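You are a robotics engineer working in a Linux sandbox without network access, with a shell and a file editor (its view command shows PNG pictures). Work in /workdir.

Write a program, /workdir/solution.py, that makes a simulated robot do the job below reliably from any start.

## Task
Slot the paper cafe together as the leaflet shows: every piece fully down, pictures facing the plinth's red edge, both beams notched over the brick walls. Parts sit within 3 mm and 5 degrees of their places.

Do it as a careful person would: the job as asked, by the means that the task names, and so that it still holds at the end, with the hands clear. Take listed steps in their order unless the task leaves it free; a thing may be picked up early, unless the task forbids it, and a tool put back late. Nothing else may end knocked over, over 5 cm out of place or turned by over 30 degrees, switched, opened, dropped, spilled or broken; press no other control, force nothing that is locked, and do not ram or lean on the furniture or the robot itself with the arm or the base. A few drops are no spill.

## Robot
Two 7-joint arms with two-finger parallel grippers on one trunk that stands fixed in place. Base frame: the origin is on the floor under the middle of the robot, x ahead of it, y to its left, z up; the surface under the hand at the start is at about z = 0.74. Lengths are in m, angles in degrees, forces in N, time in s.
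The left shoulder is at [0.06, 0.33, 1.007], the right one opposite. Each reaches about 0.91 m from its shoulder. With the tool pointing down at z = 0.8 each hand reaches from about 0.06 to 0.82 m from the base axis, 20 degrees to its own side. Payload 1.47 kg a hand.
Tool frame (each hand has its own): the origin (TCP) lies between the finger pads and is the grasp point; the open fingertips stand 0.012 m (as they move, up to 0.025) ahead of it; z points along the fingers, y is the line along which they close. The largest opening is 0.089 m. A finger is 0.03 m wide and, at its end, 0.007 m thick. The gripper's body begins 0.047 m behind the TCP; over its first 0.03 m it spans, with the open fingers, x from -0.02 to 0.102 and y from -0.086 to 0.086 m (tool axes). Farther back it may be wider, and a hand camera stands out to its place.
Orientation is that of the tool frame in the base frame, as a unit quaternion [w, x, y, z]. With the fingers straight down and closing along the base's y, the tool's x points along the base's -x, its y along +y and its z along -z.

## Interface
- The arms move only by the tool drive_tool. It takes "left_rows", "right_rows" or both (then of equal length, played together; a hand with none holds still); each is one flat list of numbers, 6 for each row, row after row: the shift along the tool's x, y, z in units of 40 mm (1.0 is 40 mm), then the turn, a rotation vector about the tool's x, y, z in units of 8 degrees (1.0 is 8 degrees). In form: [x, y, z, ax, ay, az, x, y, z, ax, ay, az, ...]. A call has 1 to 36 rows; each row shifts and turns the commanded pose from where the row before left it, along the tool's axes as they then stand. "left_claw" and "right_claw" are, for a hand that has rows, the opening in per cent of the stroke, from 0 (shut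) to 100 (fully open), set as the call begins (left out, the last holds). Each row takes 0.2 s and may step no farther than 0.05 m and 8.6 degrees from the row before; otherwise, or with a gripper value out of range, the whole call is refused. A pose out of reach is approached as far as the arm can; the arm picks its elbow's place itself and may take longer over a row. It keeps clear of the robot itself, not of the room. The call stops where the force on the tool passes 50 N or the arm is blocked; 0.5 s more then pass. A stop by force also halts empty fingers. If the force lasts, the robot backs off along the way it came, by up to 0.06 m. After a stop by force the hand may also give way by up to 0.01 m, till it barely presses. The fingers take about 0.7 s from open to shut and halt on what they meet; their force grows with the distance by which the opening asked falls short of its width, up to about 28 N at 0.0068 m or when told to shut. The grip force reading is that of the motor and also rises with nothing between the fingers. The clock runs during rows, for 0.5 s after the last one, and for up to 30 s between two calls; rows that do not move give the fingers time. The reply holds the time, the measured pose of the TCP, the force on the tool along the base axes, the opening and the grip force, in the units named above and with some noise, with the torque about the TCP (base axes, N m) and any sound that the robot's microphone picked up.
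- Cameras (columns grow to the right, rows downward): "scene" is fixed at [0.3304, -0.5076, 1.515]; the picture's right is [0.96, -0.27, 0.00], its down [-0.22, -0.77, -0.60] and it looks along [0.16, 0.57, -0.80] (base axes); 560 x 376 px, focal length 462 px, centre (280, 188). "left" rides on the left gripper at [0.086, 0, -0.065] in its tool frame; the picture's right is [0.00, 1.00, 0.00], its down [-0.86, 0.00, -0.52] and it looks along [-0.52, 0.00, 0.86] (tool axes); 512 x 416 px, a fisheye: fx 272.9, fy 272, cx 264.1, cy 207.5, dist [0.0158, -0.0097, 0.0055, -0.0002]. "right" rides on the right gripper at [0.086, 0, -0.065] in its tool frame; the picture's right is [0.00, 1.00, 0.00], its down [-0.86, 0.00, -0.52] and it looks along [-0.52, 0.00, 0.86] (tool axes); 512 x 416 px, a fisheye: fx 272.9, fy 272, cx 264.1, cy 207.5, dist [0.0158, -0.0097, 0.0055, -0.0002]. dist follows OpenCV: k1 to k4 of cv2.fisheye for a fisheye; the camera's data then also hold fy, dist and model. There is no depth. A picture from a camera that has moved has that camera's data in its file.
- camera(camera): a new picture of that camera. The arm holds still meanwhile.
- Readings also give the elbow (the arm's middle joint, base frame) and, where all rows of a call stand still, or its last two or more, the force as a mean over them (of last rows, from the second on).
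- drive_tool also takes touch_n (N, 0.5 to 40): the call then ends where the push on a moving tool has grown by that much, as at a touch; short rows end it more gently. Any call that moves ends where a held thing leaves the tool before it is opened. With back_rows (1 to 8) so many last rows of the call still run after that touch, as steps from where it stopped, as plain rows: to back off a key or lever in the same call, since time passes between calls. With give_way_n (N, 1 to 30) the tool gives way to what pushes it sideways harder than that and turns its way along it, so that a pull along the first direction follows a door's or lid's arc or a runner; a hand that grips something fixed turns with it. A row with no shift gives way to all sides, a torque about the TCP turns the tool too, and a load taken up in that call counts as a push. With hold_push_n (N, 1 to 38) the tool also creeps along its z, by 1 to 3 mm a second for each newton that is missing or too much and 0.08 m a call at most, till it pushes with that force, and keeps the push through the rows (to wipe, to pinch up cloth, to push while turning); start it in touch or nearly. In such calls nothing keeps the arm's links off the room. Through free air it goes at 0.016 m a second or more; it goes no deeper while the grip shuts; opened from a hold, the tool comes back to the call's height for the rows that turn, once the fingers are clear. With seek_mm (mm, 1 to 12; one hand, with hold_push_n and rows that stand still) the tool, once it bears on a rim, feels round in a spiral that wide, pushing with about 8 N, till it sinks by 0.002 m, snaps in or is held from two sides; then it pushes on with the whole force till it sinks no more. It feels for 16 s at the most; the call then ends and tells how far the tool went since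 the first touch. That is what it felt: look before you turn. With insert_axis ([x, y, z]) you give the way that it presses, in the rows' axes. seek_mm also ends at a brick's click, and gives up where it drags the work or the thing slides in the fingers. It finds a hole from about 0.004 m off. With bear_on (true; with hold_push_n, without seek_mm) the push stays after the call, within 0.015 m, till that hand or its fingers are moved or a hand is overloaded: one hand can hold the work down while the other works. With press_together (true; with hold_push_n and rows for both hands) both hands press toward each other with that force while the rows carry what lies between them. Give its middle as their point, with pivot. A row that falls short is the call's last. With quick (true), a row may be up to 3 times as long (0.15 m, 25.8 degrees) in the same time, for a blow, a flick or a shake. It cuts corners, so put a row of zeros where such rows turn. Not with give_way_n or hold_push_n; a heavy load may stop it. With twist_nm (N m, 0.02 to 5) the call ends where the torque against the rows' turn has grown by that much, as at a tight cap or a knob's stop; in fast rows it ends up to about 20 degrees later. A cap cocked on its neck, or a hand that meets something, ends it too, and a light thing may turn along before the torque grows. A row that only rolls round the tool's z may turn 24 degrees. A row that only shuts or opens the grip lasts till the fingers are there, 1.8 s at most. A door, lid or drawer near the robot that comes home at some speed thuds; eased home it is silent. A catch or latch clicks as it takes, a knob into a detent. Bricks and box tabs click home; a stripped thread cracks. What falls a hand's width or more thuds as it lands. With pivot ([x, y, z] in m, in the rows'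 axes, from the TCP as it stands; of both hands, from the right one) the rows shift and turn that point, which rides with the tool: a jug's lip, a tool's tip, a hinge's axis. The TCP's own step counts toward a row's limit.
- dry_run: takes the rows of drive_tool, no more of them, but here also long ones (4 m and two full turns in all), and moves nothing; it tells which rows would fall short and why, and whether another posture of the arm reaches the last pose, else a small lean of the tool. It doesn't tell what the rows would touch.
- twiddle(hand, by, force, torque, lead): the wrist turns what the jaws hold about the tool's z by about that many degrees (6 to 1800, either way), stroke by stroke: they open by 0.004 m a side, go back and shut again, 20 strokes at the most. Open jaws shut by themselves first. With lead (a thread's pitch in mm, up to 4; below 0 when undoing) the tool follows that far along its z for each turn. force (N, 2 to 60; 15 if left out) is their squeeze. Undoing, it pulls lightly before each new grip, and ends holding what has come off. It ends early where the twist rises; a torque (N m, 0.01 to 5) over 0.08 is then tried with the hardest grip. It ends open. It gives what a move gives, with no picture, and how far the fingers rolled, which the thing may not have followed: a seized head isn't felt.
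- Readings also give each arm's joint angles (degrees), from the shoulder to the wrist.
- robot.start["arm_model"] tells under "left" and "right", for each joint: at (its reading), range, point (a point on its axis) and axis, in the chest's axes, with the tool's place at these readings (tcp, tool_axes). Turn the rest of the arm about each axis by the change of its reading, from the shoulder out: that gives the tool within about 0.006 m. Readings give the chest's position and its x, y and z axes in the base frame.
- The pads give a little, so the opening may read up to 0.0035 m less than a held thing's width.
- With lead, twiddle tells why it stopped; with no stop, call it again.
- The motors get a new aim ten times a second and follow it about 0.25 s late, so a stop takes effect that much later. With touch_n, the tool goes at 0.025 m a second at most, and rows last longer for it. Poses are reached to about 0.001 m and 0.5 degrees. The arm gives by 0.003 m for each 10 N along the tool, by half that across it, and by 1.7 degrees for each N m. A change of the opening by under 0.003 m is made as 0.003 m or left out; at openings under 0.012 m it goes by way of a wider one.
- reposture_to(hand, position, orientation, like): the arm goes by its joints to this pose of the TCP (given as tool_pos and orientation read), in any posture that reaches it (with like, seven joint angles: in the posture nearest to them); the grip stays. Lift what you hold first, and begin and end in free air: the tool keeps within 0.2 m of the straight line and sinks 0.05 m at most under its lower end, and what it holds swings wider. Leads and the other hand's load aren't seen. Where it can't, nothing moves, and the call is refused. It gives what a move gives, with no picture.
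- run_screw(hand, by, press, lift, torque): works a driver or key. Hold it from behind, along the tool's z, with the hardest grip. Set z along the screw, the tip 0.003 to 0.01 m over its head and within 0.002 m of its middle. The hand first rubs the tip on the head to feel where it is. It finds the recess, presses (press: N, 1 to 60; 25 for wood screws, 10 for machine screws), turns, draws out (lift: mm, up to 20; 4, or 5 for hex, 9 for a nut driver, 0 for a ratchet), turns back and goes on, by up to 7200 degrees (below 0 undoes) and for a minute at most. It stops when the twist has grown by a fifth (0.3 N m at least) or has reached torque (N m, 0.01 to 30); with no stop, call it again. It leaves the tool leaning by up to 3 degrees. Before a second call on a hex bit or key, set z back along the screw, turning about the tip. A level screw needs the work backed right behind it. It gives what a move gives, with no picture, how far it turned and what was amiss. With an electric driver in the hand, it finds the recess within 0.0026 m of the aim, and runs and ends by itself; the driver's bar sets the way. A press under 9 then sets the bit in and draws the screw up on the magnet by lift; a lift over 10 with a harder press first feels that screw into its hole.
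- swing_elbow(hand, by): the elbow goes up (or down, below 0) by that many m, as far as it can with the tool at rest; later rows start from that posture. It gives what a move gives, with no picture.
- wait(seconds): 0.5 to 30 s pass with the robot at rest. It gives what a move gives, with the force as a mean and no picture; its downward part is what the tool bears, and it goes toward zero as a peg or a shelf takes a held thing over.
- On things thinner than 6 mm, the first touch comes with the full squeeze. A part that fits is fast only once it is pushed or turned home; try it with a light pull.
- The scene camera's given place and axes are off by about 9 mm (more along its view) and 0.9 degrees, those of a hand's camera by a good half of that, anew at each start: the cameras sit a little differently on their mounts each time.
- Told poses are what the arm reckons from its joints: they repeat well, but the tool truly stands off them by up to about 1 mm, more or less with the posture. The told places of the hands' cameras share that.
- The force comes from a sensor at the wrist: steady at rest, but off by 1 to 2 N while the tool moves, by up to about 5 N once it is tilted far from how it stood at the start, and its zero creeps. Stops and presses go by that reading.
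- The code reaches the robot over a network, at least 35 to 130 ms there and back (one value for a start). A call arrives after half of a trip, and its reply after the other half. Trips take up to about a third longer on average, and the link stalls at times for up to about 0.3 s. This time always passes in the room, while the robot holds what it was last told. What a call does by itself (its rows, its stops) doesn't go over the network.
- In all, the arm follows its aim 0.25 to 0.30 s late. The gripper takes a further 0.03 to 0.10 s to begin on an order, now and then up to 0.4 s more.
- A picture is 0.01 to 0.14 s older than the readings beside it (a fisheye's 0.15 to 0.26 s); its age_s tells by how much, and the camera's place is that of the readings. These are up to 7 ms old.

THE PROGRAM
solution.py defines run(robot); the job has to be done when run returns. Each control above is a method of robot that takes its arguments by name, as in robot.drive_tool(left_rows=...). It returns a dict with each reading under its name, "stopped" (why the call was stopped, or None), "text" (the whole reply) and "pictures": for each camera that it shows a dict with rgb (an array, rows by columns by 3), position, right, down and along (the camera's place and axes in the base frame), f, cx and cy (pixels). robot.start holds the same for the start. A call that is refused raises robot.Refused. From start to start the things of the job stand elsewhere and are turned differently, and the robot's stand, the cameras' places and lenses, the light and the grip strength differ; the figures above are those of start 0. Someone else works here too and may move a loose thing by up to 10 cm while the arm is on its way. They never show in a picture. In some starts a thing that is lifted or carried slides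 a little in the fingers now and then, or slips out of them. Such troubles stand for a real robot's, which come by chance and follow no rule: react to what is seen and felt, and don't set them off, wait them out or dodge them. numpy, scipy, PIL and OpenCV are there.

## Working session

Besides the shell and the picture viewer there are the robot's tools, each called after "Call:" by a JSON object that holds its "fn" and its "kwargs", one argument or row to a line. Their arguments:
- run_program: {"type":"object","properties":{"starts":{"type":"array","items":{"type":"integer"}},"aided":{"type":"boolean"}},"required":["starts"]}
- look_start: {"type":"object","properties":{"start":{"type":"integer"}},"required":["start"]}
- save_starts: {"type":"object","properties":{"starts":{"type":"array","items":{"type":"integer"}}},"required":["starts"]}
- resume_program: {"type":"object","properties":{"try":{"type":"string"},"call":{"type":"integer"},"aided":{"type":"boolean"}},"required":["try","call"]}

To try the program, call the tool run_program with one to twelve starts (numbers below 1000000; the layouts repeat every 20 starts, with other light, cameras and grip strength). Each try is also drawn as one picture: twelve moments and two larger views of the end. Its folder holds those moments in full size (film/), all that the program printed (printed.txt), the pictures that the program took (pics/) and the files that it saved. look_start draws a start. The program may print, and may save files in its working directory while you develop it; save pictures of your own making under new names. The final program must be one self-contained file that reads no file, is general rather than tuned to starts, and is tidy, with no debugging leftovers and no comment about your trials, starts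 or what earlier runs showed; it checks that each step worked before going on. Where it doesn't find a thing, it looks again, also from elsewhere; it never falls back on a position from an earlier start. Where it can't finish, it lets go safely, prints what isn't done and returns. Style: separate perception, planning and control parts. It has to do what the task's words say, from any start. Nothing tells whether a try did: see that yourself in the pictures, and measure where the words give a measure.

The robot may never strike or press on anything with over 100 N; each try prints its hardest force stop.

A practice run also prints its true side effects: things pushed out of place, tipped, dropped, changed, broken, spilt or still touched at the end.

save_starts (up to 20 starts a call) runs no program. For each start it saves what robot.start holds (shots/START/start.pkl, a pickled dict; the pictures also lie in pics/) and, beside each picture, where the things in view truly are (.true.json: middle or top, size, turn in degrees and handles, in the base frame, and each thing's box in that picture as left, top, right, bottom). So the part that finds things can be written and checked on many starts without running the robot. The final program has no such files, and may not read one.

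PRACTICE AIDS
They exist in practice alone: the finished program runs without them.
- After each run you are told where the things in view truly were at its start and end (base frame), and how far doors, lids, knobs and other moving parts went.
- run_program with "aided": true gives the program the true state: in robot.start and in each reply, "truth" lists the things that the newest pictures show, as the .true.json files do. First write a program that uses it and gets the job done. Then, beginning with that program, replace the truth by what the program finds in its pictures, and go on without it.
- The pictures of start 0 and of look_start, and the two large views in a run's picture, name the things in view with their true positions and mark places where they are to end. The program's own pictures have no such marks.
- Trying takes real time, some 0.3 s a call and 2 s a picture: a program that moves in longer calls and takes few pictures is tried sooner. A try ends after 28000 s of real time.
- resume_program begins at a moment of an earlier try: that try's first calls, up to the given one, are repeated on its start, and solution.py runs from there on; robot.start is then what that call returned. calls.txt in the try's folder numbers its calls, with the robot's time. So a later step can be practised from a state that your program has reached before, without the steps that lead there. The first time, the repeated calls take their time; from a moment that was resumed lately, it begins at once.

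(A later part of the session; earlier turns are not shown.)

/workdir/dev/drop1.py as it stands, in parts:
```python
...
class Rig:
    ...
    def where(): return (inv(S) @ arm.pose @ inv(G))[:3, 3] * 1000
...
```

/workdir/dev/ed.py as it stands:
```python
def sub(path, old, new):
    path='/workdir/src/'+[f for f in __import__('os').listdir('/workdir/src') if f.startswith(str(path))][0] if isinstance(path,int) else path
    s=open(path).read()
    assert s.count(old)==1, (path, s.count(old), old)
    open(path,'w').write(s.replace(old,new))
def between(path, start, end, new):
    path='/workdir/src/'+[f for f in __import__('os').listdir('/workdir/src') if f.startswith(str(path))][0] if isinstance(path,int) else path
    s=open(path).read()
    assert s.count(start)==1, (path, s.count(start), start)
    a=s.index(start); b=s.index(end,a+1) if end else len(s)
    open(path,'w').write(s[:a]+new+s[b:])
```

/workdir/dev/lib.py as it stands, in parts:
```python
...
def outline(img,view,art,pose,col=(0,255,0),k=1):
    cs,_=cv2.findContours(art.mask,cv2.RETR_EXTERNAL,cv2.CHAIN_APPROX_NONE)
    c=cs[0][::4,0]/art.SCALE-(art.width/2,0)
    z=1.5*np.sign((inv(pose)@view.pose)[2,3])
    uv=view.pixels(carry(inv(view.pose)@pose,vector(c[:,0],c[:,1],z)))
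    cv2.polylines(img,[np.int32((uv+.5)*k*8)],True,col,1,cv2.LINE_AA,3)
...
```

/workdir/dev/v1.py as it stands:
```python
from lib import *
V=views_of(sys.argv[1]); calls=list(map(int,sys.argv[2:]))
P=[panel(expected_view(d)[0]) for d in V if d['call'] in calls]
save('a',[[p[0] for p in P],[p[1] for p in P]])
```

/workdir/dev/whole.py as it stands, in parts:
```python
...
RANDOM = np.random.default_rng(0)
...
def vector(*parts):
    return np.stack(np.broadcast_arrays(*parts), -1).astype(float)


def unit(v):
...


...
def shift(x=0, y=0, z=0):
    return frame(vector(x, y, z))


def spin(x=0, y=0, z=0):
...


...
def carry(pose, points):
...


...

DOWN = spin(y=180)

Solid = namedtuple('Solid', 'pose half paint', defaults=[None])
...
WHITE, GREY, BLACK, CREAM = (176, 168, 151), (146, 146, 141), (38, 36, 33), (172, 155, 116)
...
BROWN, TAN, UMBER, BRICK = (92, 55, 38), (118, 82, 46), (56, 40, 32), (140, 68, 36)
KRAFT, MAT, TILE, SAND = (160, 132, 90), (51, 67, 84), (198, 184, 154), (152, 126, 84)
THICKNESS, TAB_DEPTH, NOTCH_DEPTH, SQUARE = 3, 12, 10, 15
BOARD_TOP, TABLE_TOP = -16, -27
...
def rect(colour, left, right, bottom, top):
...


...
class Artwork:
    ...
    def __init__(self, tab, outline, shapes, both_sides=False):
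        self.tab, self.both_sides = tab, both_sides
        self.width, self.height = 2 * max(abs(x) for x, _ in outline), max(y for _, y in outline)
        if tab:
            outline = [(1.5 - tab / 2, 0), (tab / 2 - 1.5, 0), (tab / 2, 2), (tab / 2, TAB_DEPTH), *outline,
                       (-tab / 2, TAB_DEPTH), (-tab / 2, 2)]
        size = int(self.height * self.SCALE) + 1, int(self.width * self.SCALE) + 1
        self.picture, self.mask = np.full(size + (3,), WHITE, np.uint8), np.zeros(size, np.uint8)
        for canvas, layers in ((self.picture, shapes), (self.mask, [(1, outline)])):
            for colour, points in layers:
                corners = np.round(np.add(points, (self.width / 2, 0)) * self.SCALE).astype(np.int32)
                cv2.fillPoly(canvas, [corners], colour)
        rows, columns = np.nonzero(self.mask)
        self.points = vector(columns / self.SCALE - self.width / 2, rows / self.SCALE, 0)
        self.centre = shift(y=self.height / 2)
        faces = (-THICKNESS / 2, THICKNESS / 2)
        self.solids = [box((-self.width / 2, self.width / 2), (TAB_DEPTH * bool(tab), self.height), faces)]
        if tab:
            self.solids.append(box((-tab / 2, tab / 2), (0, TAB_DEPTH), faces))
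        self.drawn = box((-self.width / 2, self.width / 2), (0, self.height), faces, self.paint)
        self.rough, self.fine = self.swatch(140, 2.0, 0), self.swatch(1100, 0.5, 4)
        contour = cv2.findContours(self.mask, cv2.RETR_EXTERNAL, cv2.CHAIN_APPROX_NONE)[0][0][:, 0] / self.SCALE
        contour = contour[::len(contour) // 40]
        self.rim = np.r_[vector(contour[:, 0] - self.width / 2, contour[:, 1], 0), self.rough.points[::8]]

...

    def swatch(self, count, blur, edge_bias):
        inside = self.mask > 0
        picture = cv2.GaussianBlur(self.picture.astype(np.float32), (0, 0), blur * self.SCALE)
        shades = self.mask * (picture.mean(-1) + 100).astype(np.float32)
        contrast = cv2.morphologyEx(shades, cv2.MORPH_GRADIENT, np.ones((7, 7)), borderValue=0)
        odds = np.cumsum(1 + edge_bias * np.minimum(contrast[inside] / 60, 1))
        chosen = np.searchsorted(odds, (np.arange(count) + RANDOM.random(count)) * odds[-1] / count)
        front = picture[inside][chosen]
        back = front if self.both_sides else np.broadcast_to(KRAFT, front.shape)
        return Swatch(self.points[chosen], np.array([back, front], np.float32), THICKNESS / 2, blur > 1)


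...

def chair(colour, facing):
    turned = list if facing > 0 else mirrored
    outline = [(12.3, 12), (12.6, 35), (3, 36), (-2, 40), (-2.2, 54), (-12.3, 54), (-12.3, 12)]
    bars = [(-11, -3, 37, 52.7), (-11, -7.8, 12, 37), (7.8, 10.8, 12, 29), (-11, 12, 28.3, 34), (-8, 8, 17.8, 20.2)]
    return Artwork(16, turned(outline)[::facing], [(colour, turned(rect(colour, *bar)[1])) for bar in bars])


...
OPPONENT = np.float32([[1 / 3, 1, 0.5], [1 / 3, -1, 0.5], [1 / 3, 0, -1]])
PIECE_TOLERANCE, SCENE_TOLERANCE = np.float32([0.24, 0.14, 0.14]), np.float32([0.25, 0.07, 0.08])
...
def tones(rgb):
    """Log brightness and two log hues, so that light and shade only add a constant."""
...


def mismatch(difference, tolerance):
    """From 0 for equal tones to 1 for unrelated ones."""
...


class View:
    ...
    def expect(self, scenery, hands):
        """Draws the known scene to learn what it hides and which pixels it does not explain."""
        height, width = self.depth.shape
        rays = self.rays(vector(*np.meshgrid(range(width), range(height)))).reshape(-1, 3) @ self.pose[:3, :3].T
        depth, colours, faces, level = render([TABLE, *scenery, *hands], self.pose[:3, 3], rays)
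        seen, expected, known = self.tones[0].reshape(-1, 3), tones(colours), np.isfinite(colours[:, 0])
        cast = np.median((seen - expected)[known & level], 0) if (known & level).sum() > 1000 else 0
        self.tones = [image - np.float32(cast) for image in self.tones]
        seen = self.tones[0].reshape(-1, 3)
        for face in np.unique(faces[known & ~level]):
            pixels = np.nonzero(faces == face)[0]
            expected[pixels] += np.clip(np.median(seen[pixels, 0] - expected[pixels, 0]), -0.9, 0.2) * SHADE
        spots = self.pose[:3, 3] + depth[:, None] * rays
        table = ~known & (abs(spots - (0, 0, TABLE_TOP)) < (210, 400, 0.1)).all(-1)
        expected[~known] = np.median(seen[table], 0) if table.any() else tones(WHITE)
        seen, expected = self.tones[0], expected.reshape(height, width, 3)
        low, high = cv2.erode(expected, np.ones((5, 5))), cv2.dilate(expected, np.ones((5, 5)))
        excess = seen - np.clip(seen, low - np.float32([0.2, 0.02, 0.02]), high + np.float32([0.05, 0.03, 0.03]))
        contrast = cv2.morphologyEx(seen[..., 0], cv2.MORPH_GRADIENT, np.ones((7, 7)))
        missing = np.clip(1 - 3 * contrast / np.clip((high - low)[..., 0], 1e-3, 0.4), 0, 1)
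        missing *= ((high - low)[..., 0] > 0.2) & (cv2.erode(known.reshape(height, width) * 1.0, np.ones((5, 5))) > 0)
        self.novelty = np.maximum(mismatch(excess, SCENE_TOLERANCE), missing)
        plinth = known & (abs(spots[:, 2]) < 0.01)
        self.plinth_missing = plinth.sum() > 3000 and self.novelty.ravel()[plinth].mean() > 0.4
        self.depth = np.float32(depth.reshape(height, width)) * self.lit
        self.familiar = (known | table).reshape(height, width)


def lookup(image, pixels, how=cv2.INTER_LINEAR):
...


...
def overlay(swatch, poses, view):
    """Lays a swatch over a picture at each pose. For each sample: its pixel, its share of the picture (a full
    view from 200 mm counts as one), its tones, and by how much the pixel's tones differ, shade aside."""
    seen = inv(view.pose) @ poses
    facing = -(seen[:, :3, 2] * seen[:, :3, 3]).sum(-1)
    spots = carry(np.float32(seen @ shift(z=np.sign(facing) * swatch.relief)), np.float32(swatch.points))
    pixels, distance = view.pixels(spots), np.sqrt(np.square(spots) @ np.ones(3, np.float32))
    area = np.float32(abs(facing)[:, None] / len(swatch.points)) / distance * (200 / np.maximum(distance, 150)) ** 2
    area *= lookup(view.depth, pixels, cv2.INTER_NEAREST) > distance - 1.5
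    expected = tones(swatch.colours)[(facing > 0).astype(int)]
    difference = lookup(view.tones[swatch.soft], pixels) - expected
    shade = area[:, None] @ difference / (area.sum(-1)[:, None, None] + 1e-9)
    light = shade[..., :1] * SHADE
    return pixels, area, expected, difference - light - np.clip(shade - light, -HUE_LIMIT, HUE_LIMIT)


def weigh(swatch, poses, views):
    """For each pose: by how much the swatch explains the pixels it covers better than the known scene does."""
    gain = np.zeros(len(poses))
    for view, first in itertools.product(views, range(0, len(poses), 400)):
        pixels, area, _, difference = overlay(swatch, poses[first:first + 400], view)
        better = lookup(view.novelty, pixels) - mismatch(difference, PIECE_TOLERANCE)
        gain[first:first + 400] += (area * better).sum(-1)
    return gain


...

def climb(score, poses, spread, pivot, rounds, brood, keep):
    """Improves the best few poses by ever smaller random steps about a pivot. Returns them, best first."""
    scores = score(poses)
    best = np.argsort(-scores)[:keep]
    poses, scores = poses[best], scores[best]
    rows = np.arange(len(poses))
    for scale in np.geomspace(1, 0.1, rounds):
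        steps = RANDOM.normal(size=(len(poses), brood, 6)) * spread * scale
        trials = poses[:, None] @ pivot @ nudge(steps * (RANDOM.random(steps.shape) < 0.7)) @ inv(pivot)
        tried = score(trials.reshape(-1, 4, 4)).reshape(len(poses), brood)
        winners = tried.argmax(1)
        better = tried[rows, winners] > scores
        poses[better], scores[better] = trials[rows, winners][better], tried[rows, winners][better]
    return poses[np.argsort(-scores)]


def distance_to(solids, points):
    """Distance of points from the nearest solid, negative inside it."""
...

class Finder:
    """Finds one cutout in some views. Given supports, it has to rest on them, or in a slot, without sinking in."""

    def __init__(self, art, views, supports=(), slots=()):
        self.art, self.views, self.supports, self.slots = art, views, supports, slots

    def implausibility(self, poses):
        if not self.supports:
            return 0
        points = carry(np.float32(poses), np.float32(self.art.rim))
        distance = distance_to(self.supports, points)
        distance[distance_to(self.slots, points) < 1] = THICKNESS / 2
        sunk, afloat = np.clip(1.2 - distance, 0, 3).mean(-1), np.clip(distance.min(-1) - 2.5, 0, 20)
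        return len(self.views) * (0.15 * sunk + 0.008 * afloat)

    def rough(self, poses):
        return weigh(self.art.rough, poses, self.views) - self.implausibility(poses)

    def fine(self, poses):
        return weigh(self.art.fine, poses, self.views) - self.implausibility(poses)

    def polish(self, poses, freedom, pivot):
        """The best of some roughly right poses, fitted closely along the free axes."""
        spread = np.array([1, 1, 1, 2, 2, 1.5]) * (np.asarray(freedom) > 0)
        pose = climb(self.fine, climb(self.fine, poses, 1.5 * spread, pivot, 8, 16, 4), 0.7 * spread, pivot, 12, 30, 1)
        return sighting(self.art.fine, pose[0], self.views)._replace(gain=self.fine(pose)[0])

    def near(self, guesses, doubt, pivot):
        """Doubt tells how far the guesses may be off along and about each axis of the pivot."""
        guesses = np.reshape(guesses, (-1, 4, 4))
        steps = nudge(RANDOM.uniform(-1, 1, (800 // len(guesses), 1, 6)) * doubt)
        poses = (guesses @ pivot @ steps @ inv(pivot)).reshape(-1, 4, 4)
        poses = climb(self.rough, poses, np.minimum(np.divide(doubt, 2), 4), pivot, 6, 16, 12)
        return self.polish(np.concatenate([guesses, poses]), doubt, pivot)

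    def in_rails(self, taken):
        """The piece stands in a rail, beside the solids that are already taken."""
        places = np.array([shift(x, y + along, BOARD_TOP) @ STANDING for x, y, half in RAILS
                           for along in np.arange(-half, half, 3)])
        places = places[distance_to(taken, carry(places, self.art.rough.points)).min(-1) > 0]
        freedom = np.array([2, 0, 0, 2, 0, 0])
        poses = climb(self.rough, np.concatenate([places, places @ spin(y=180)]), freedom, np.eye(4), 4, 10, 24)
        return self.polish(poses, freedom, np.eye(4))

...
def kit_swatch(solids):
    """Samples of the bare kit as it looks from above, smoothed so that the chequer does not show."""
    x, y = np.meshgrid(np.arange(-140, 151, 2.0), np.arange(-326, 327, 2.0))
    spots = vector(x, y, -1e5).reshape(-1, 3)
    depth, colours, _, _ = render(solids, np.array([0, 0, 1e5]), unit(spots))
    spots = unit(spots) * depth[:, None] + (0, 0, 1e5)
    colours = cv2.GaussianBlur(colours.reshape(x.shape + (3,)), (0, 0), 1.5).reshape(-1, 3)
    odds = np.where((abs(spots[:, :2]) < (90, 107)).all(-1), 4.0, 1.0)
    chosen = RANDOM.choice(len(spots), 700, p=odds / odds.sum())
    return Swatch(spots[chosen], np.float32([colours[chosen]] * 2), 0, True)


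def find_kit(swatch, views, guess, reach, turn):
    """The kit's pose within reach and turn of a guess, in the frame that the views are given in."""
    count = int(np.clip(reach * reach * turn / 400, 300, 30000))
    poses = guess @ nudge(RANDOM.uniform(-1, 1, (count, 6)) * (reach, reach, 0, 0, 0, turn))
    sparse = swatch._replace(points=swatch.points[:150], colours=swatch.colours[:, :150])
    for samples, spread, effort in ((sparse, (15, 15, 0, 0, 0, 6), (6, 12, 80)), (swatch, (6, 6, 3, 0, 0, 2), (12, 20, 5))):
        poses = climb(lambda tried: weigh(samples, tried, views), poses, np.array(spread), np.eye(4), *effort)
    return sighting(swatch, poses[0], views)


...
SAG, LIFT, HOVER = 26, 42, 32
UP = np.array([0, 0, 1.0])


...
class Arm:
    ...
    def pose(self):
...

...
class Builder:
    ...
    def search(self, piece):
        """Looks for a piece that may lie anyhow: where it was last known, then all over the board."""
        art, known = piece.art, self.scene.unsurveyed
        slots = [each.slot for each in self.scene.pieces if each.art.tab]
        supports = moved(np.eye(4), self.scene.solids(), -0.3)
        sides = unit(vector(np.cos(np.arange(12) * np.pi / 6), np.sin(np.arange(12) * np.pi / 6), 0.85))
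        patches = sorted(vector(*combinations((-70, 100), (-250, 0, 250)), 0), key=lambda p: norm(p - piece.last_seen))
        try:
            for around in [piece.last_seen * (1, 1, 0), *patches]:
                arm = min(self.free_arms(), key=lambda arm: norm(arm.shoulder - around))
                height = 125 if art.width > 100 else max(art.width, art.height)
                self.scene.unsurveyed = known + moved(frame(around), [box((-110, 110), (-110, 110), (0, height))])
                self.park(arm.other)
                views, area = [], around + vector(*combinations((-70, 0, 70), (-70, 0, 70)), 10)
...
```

View /workdir/view/a.png

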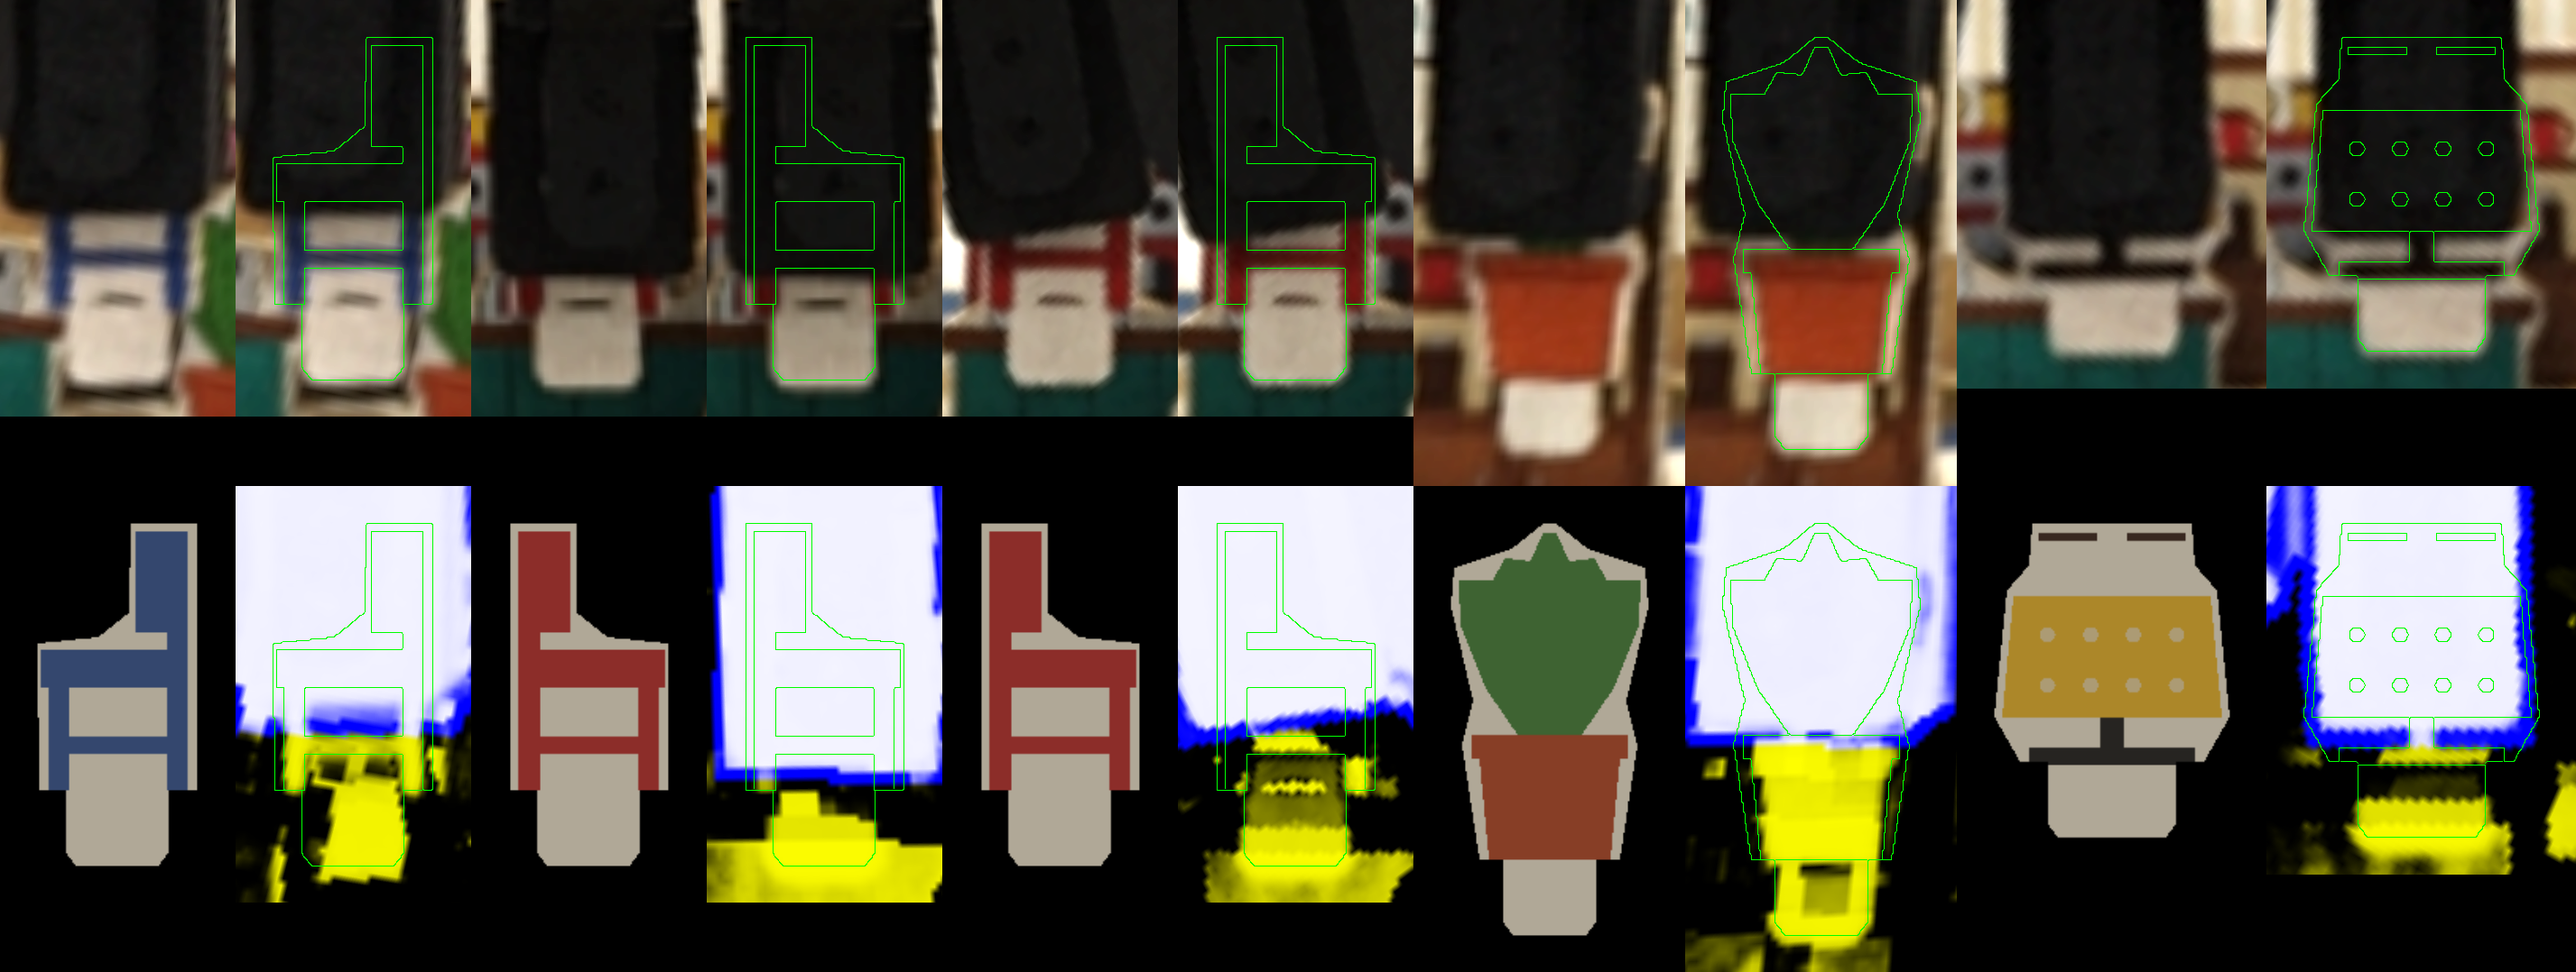

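```bash
cd /workdir/dev && python - <<'EOF'
from ed import *
between(2,'    def swatch(self, count','def chair(','''    def swatch(self, count, blur, edge_bias, margin):
        """Samples that crowd round the print's edges. Those in the margin lie just outside the cutout."""
        pad = round(margin * self.SCALE)
        mask, picture = np.pad(self.mask, pad), np.pad(self.picture, ((pad, pad), (pad, pad), (0, 0)), 'edge')
        picture = cv2.GaussianBlur(np.float32(picture), (0, 0), blur * self.SCALE)
        contrast = cv2.morphologyEx(mask * (picture.mean(-1) + 100), cv2.MORPH_GRADIENT, np.ones((7, 7)))
        rows, columns = np.nonzero(cv2.dilate(mask, np.ones((2 * pad + 1, 2 * pad + 1))))
        odds = np.cumsum(1 + edge_bias * np.minimum(contrast[rows, columns] / 60, 1))
        chosen = np.searchsorted(odds, (np.arange(count) + RANDOM.random(count)) * odds[-1] / count)
        rows, columns = rows[chosen], columns[chosen]
        front = picture[rows, columns]
        back = front if self.both_sides else np.broadcast_to(KRAFT, front.shape)
        points = vector(columns - pad, rows - pad, 0) / self.SCALE - (self.width / 2, 0, 0)
        return Swatch(points, np.float32([back, front]), mask[rows, columns] > 0, THICKNESS / 2, blur > 1)


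Swatch = namedtuple('Swatch', 'points colours inside relief soft')


''')
sub(2,'self.swatch(140, 2.0, 0), self.swatch(1100, 0.5, 4)','self.swatch(140, 2.0, 0, 0), self.swatch(1300, 0.6, 3, 1.5)')
sub(2,'''for bar in bars])''','''for bar in bars]
                   + [rect(BROWN, -3.5, 3.5, 12, 13.2)])''')
sub(3,'''    shade = area[:, None] @ difference / (area.sum(-1)[:, None, None] + 1e-9)''','''    inner = (area * swatch.inside)[:, None]
    shade = inner @ difference / (inner.sum(-1, keepdims=True) + 1e-9)''')
between(3,'def weigh(','def climb(','''def weigh(swatch, poses, views, presumption=0):
    """For each pose: by how much the swatch explains the pixels it covers better than the known scene does,
    and stands out from those around it. A presumption that the thing is there discounts the known scene."""
    gain = np.zeros(len(poses))
    for view, first in itertools.product(views, range(0, len(poses), 400)):
        pixels, area, _, difference = overlay(swatch, poses[first:first + 400], view)
        wrong, novelty = mismatch(difference, PIECE_TOLERANCE), np.maximum(lookup(view.novelty, pixels), presumption)
        gain[first:first + 400] += (area * np.where(swatch.inside, novelty - wrong, wrong - 0.55)).sum(-1)
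    return gain


class Sighting(namedtuple('Sighting', 'pose gain cover likeness')):
    """A fitted pose. Cover tells how much of the thing shows, likeness how well that agrees with its model."""

    def sure(self, least_cover=0.06):
        return self.likeness > 0.58 and self.gain > 0.06 * self.cover and self.cover > least_cover


def likeness(area, inside, expected, difference):
    """A print is judged by its correlation with the picture, a plain face by its evenness and its outline."""
    inner, outer = (area * part / (area @ part + 1e-9) for part in (inside, ~inside))
    drawn = (expected - inner @ expected) / PIECE_TOLERANCE
    seen, wrong = drawn + difference / PIECE_TOLERANCE, mismatch(difference, PIECE_TOLERANCE)
    shared, pattern, scatter = (inner @ (a * b).sum(-1) for a, b in ((drawn, seen), (drawn, drawn), (seen, seen)))
    return shared / np.sqrt(pattern * scatter) if pattern > 0.3 else 0.35 + (outer - inner) @ wrong


def sighting(swatch, pose, views, gain):
    overlays = [[part[0] for part in overlay(swatch, pose[None], view)[1:]] for view in views]
    cover = np.array([area @ swatch.inside for area, _, _ in overlays]) + 1e-9
    alike = [likeness(area, swatch.inside, *rest) for area, *rest in overlays]
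    return Sighting(pose, gain, cover.sum(), np.average(alike, weights=cover))


''')
between(3,'class Finder:','    def polish(','''class Finder:
    """Finds one cutout in some views. Without supports it is presumed to be about where it is looked for.
    With them it may be anywhere, but has to rest on them, or in a slot, without sinking in."""

    def __init__(self, art, views, supports=(), slots=()):
        self.art, self.views, self.supports, self.slots = art, views, supports, slots
        self.presumption = 0 if supports else 0.6

    def implausibility(self, poses):
        if not self.supports:
            return 0
        points = carry(np.float32(poses), np.float32(self.art.rim))
        distance, lowered = distance_to(self.supports, points), distance_to(self.supports, points - np.float32(2 * UP))
        in_slot = distance_to(self.slots, points) < 1
        distance[in_slot], lowered[in_slot] = THICKNESS / 2, 0
        clear = np.maximum(distance - 2.5, 0)
        sunk, afloat = np.clip(1.2 - distance, 0, 3).mean(-1), (clear + 5 * np.maximum(lowered - distance + 1, 0)).min(-1)
        spread = (points - carry(poses, self.art.balance)) @ np.float32(COMPASS.T)
        toppling = -(spread - 6 * clear[..., None]).max(1).min(-1) * ~in_slot.any(-1)
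        return len(self.views) * (0.15 * sunk + 0.008 * np.minimum(afloat, 20) + 0.003 * np.clip(toppling - 3, 0, 30))

    def rough(self, poses):
        return weigh(self.art.rough, poses, self.views, self.presumption) - self.implausibility(poses)

    def fine(self, poses):
        return weigh(self.art.fine, poses, self.views, self.presumption) - self.implausibility(poses)

''')
sub(3,"sighting(self.art.fine, pose[0], self.views)._replace(gain=self.fine(pose)[0])","sighting(self.art.fine, pose[0], self.views, self.fine(pose)[0])")
sub(3,"np.concatenate([places, places @ spin(y=180)]), freedom","places, freedom")
sub(3,"np.float32([colours[chosen]] * 2), 0, True)","np.float32([colours[chosen]] * 2), np.ones(len(chosen), bool), 0, True)")
sub(3,"colours=swatch.colours[:, :150])","colours=swatch.colours[:, :150], inside=swatch.inside[:150])")
sub(3,"return sighting(swatch, poses[0], views)","return sighting(swatch, poses[0], views, weigh(swatch, poses[:1], views)[0])")
sub(2,"        self.centre = shift(y=self.height / 2)\n","        self.centre, self.balance = shift(y=self.height / 2), self.points.mean(0, keepdims=True)\n")
sub(1,"DOWN = spin(y=180)\n","DOWN, UP = spin(y=180), np.array([0, 0, 1.0])\nCOMPASS = spin(z=np.arange(0, 360, 30))[:, :3, 0]\n")
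sub(4,"UP = np.array([0, 0, 1.0])\n","")
sub(6,"unit(vector(np.cos(np.arange(12) * np.pi / 6), np.sin(np.arange(12) * np.pi / 6), 0.85))","unit(COMPASS + 0.85 * UP)")
between(3,"        for face in np.unique(faces[known & ~level]):","        contrast = cv2.morph","""        for face in np.unique(faces[known & ~level]):
            pixels = np.nonzero(faces == face)[0]
            expected[pixels] += np.clip(np.median(seen[pixels] - expected[pixels], 0), (-1, -0.1, -0.1), (0.2, 0.2, 0.2))
        spots = self.pose[:3, 3] + depth[:, None] * rays
        table = ~known & (abs(spots - (0, 0, TABLE_TOP)) < (210, 400, 0.1)).all(-1)
        expected[~known] = np.median(seen[table], 0) if table.any() else tones(WHITE)
        seen, expected = self.tones[0], expected.reshape(height, width, 3)
        shadowed = tones(0.55 * np.maximum(np.exp(expected @ inv(OPPONENT)) - 40, 0))
        low, high = cv2.erode(expected, np.ones((5, 5))), cv2.dilate(expected, np.ones((5, 5)))
        depth_of_shadow = np.clip((low - seen)[..., :1] / np.maximum((expected - shadowed)[..., :1], 0.01), 0, 1)
        seen = seen + depth_of_shadow * (expected - shadowed)
        excess = seen - np.clip(seen, low - np.float32([0.03, 0.03, 0.03]), high + np.float32([0.05, 0.03, 0.03]))
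""")
sub(3,"contrast = cv2.morphologyEx(seen[..., 0]","contrast = cv2.morphologyEx(self.tones[0][..., 0]")
EOF
python v1.py 014 461 124 328 59
```

```text
(no output)
```

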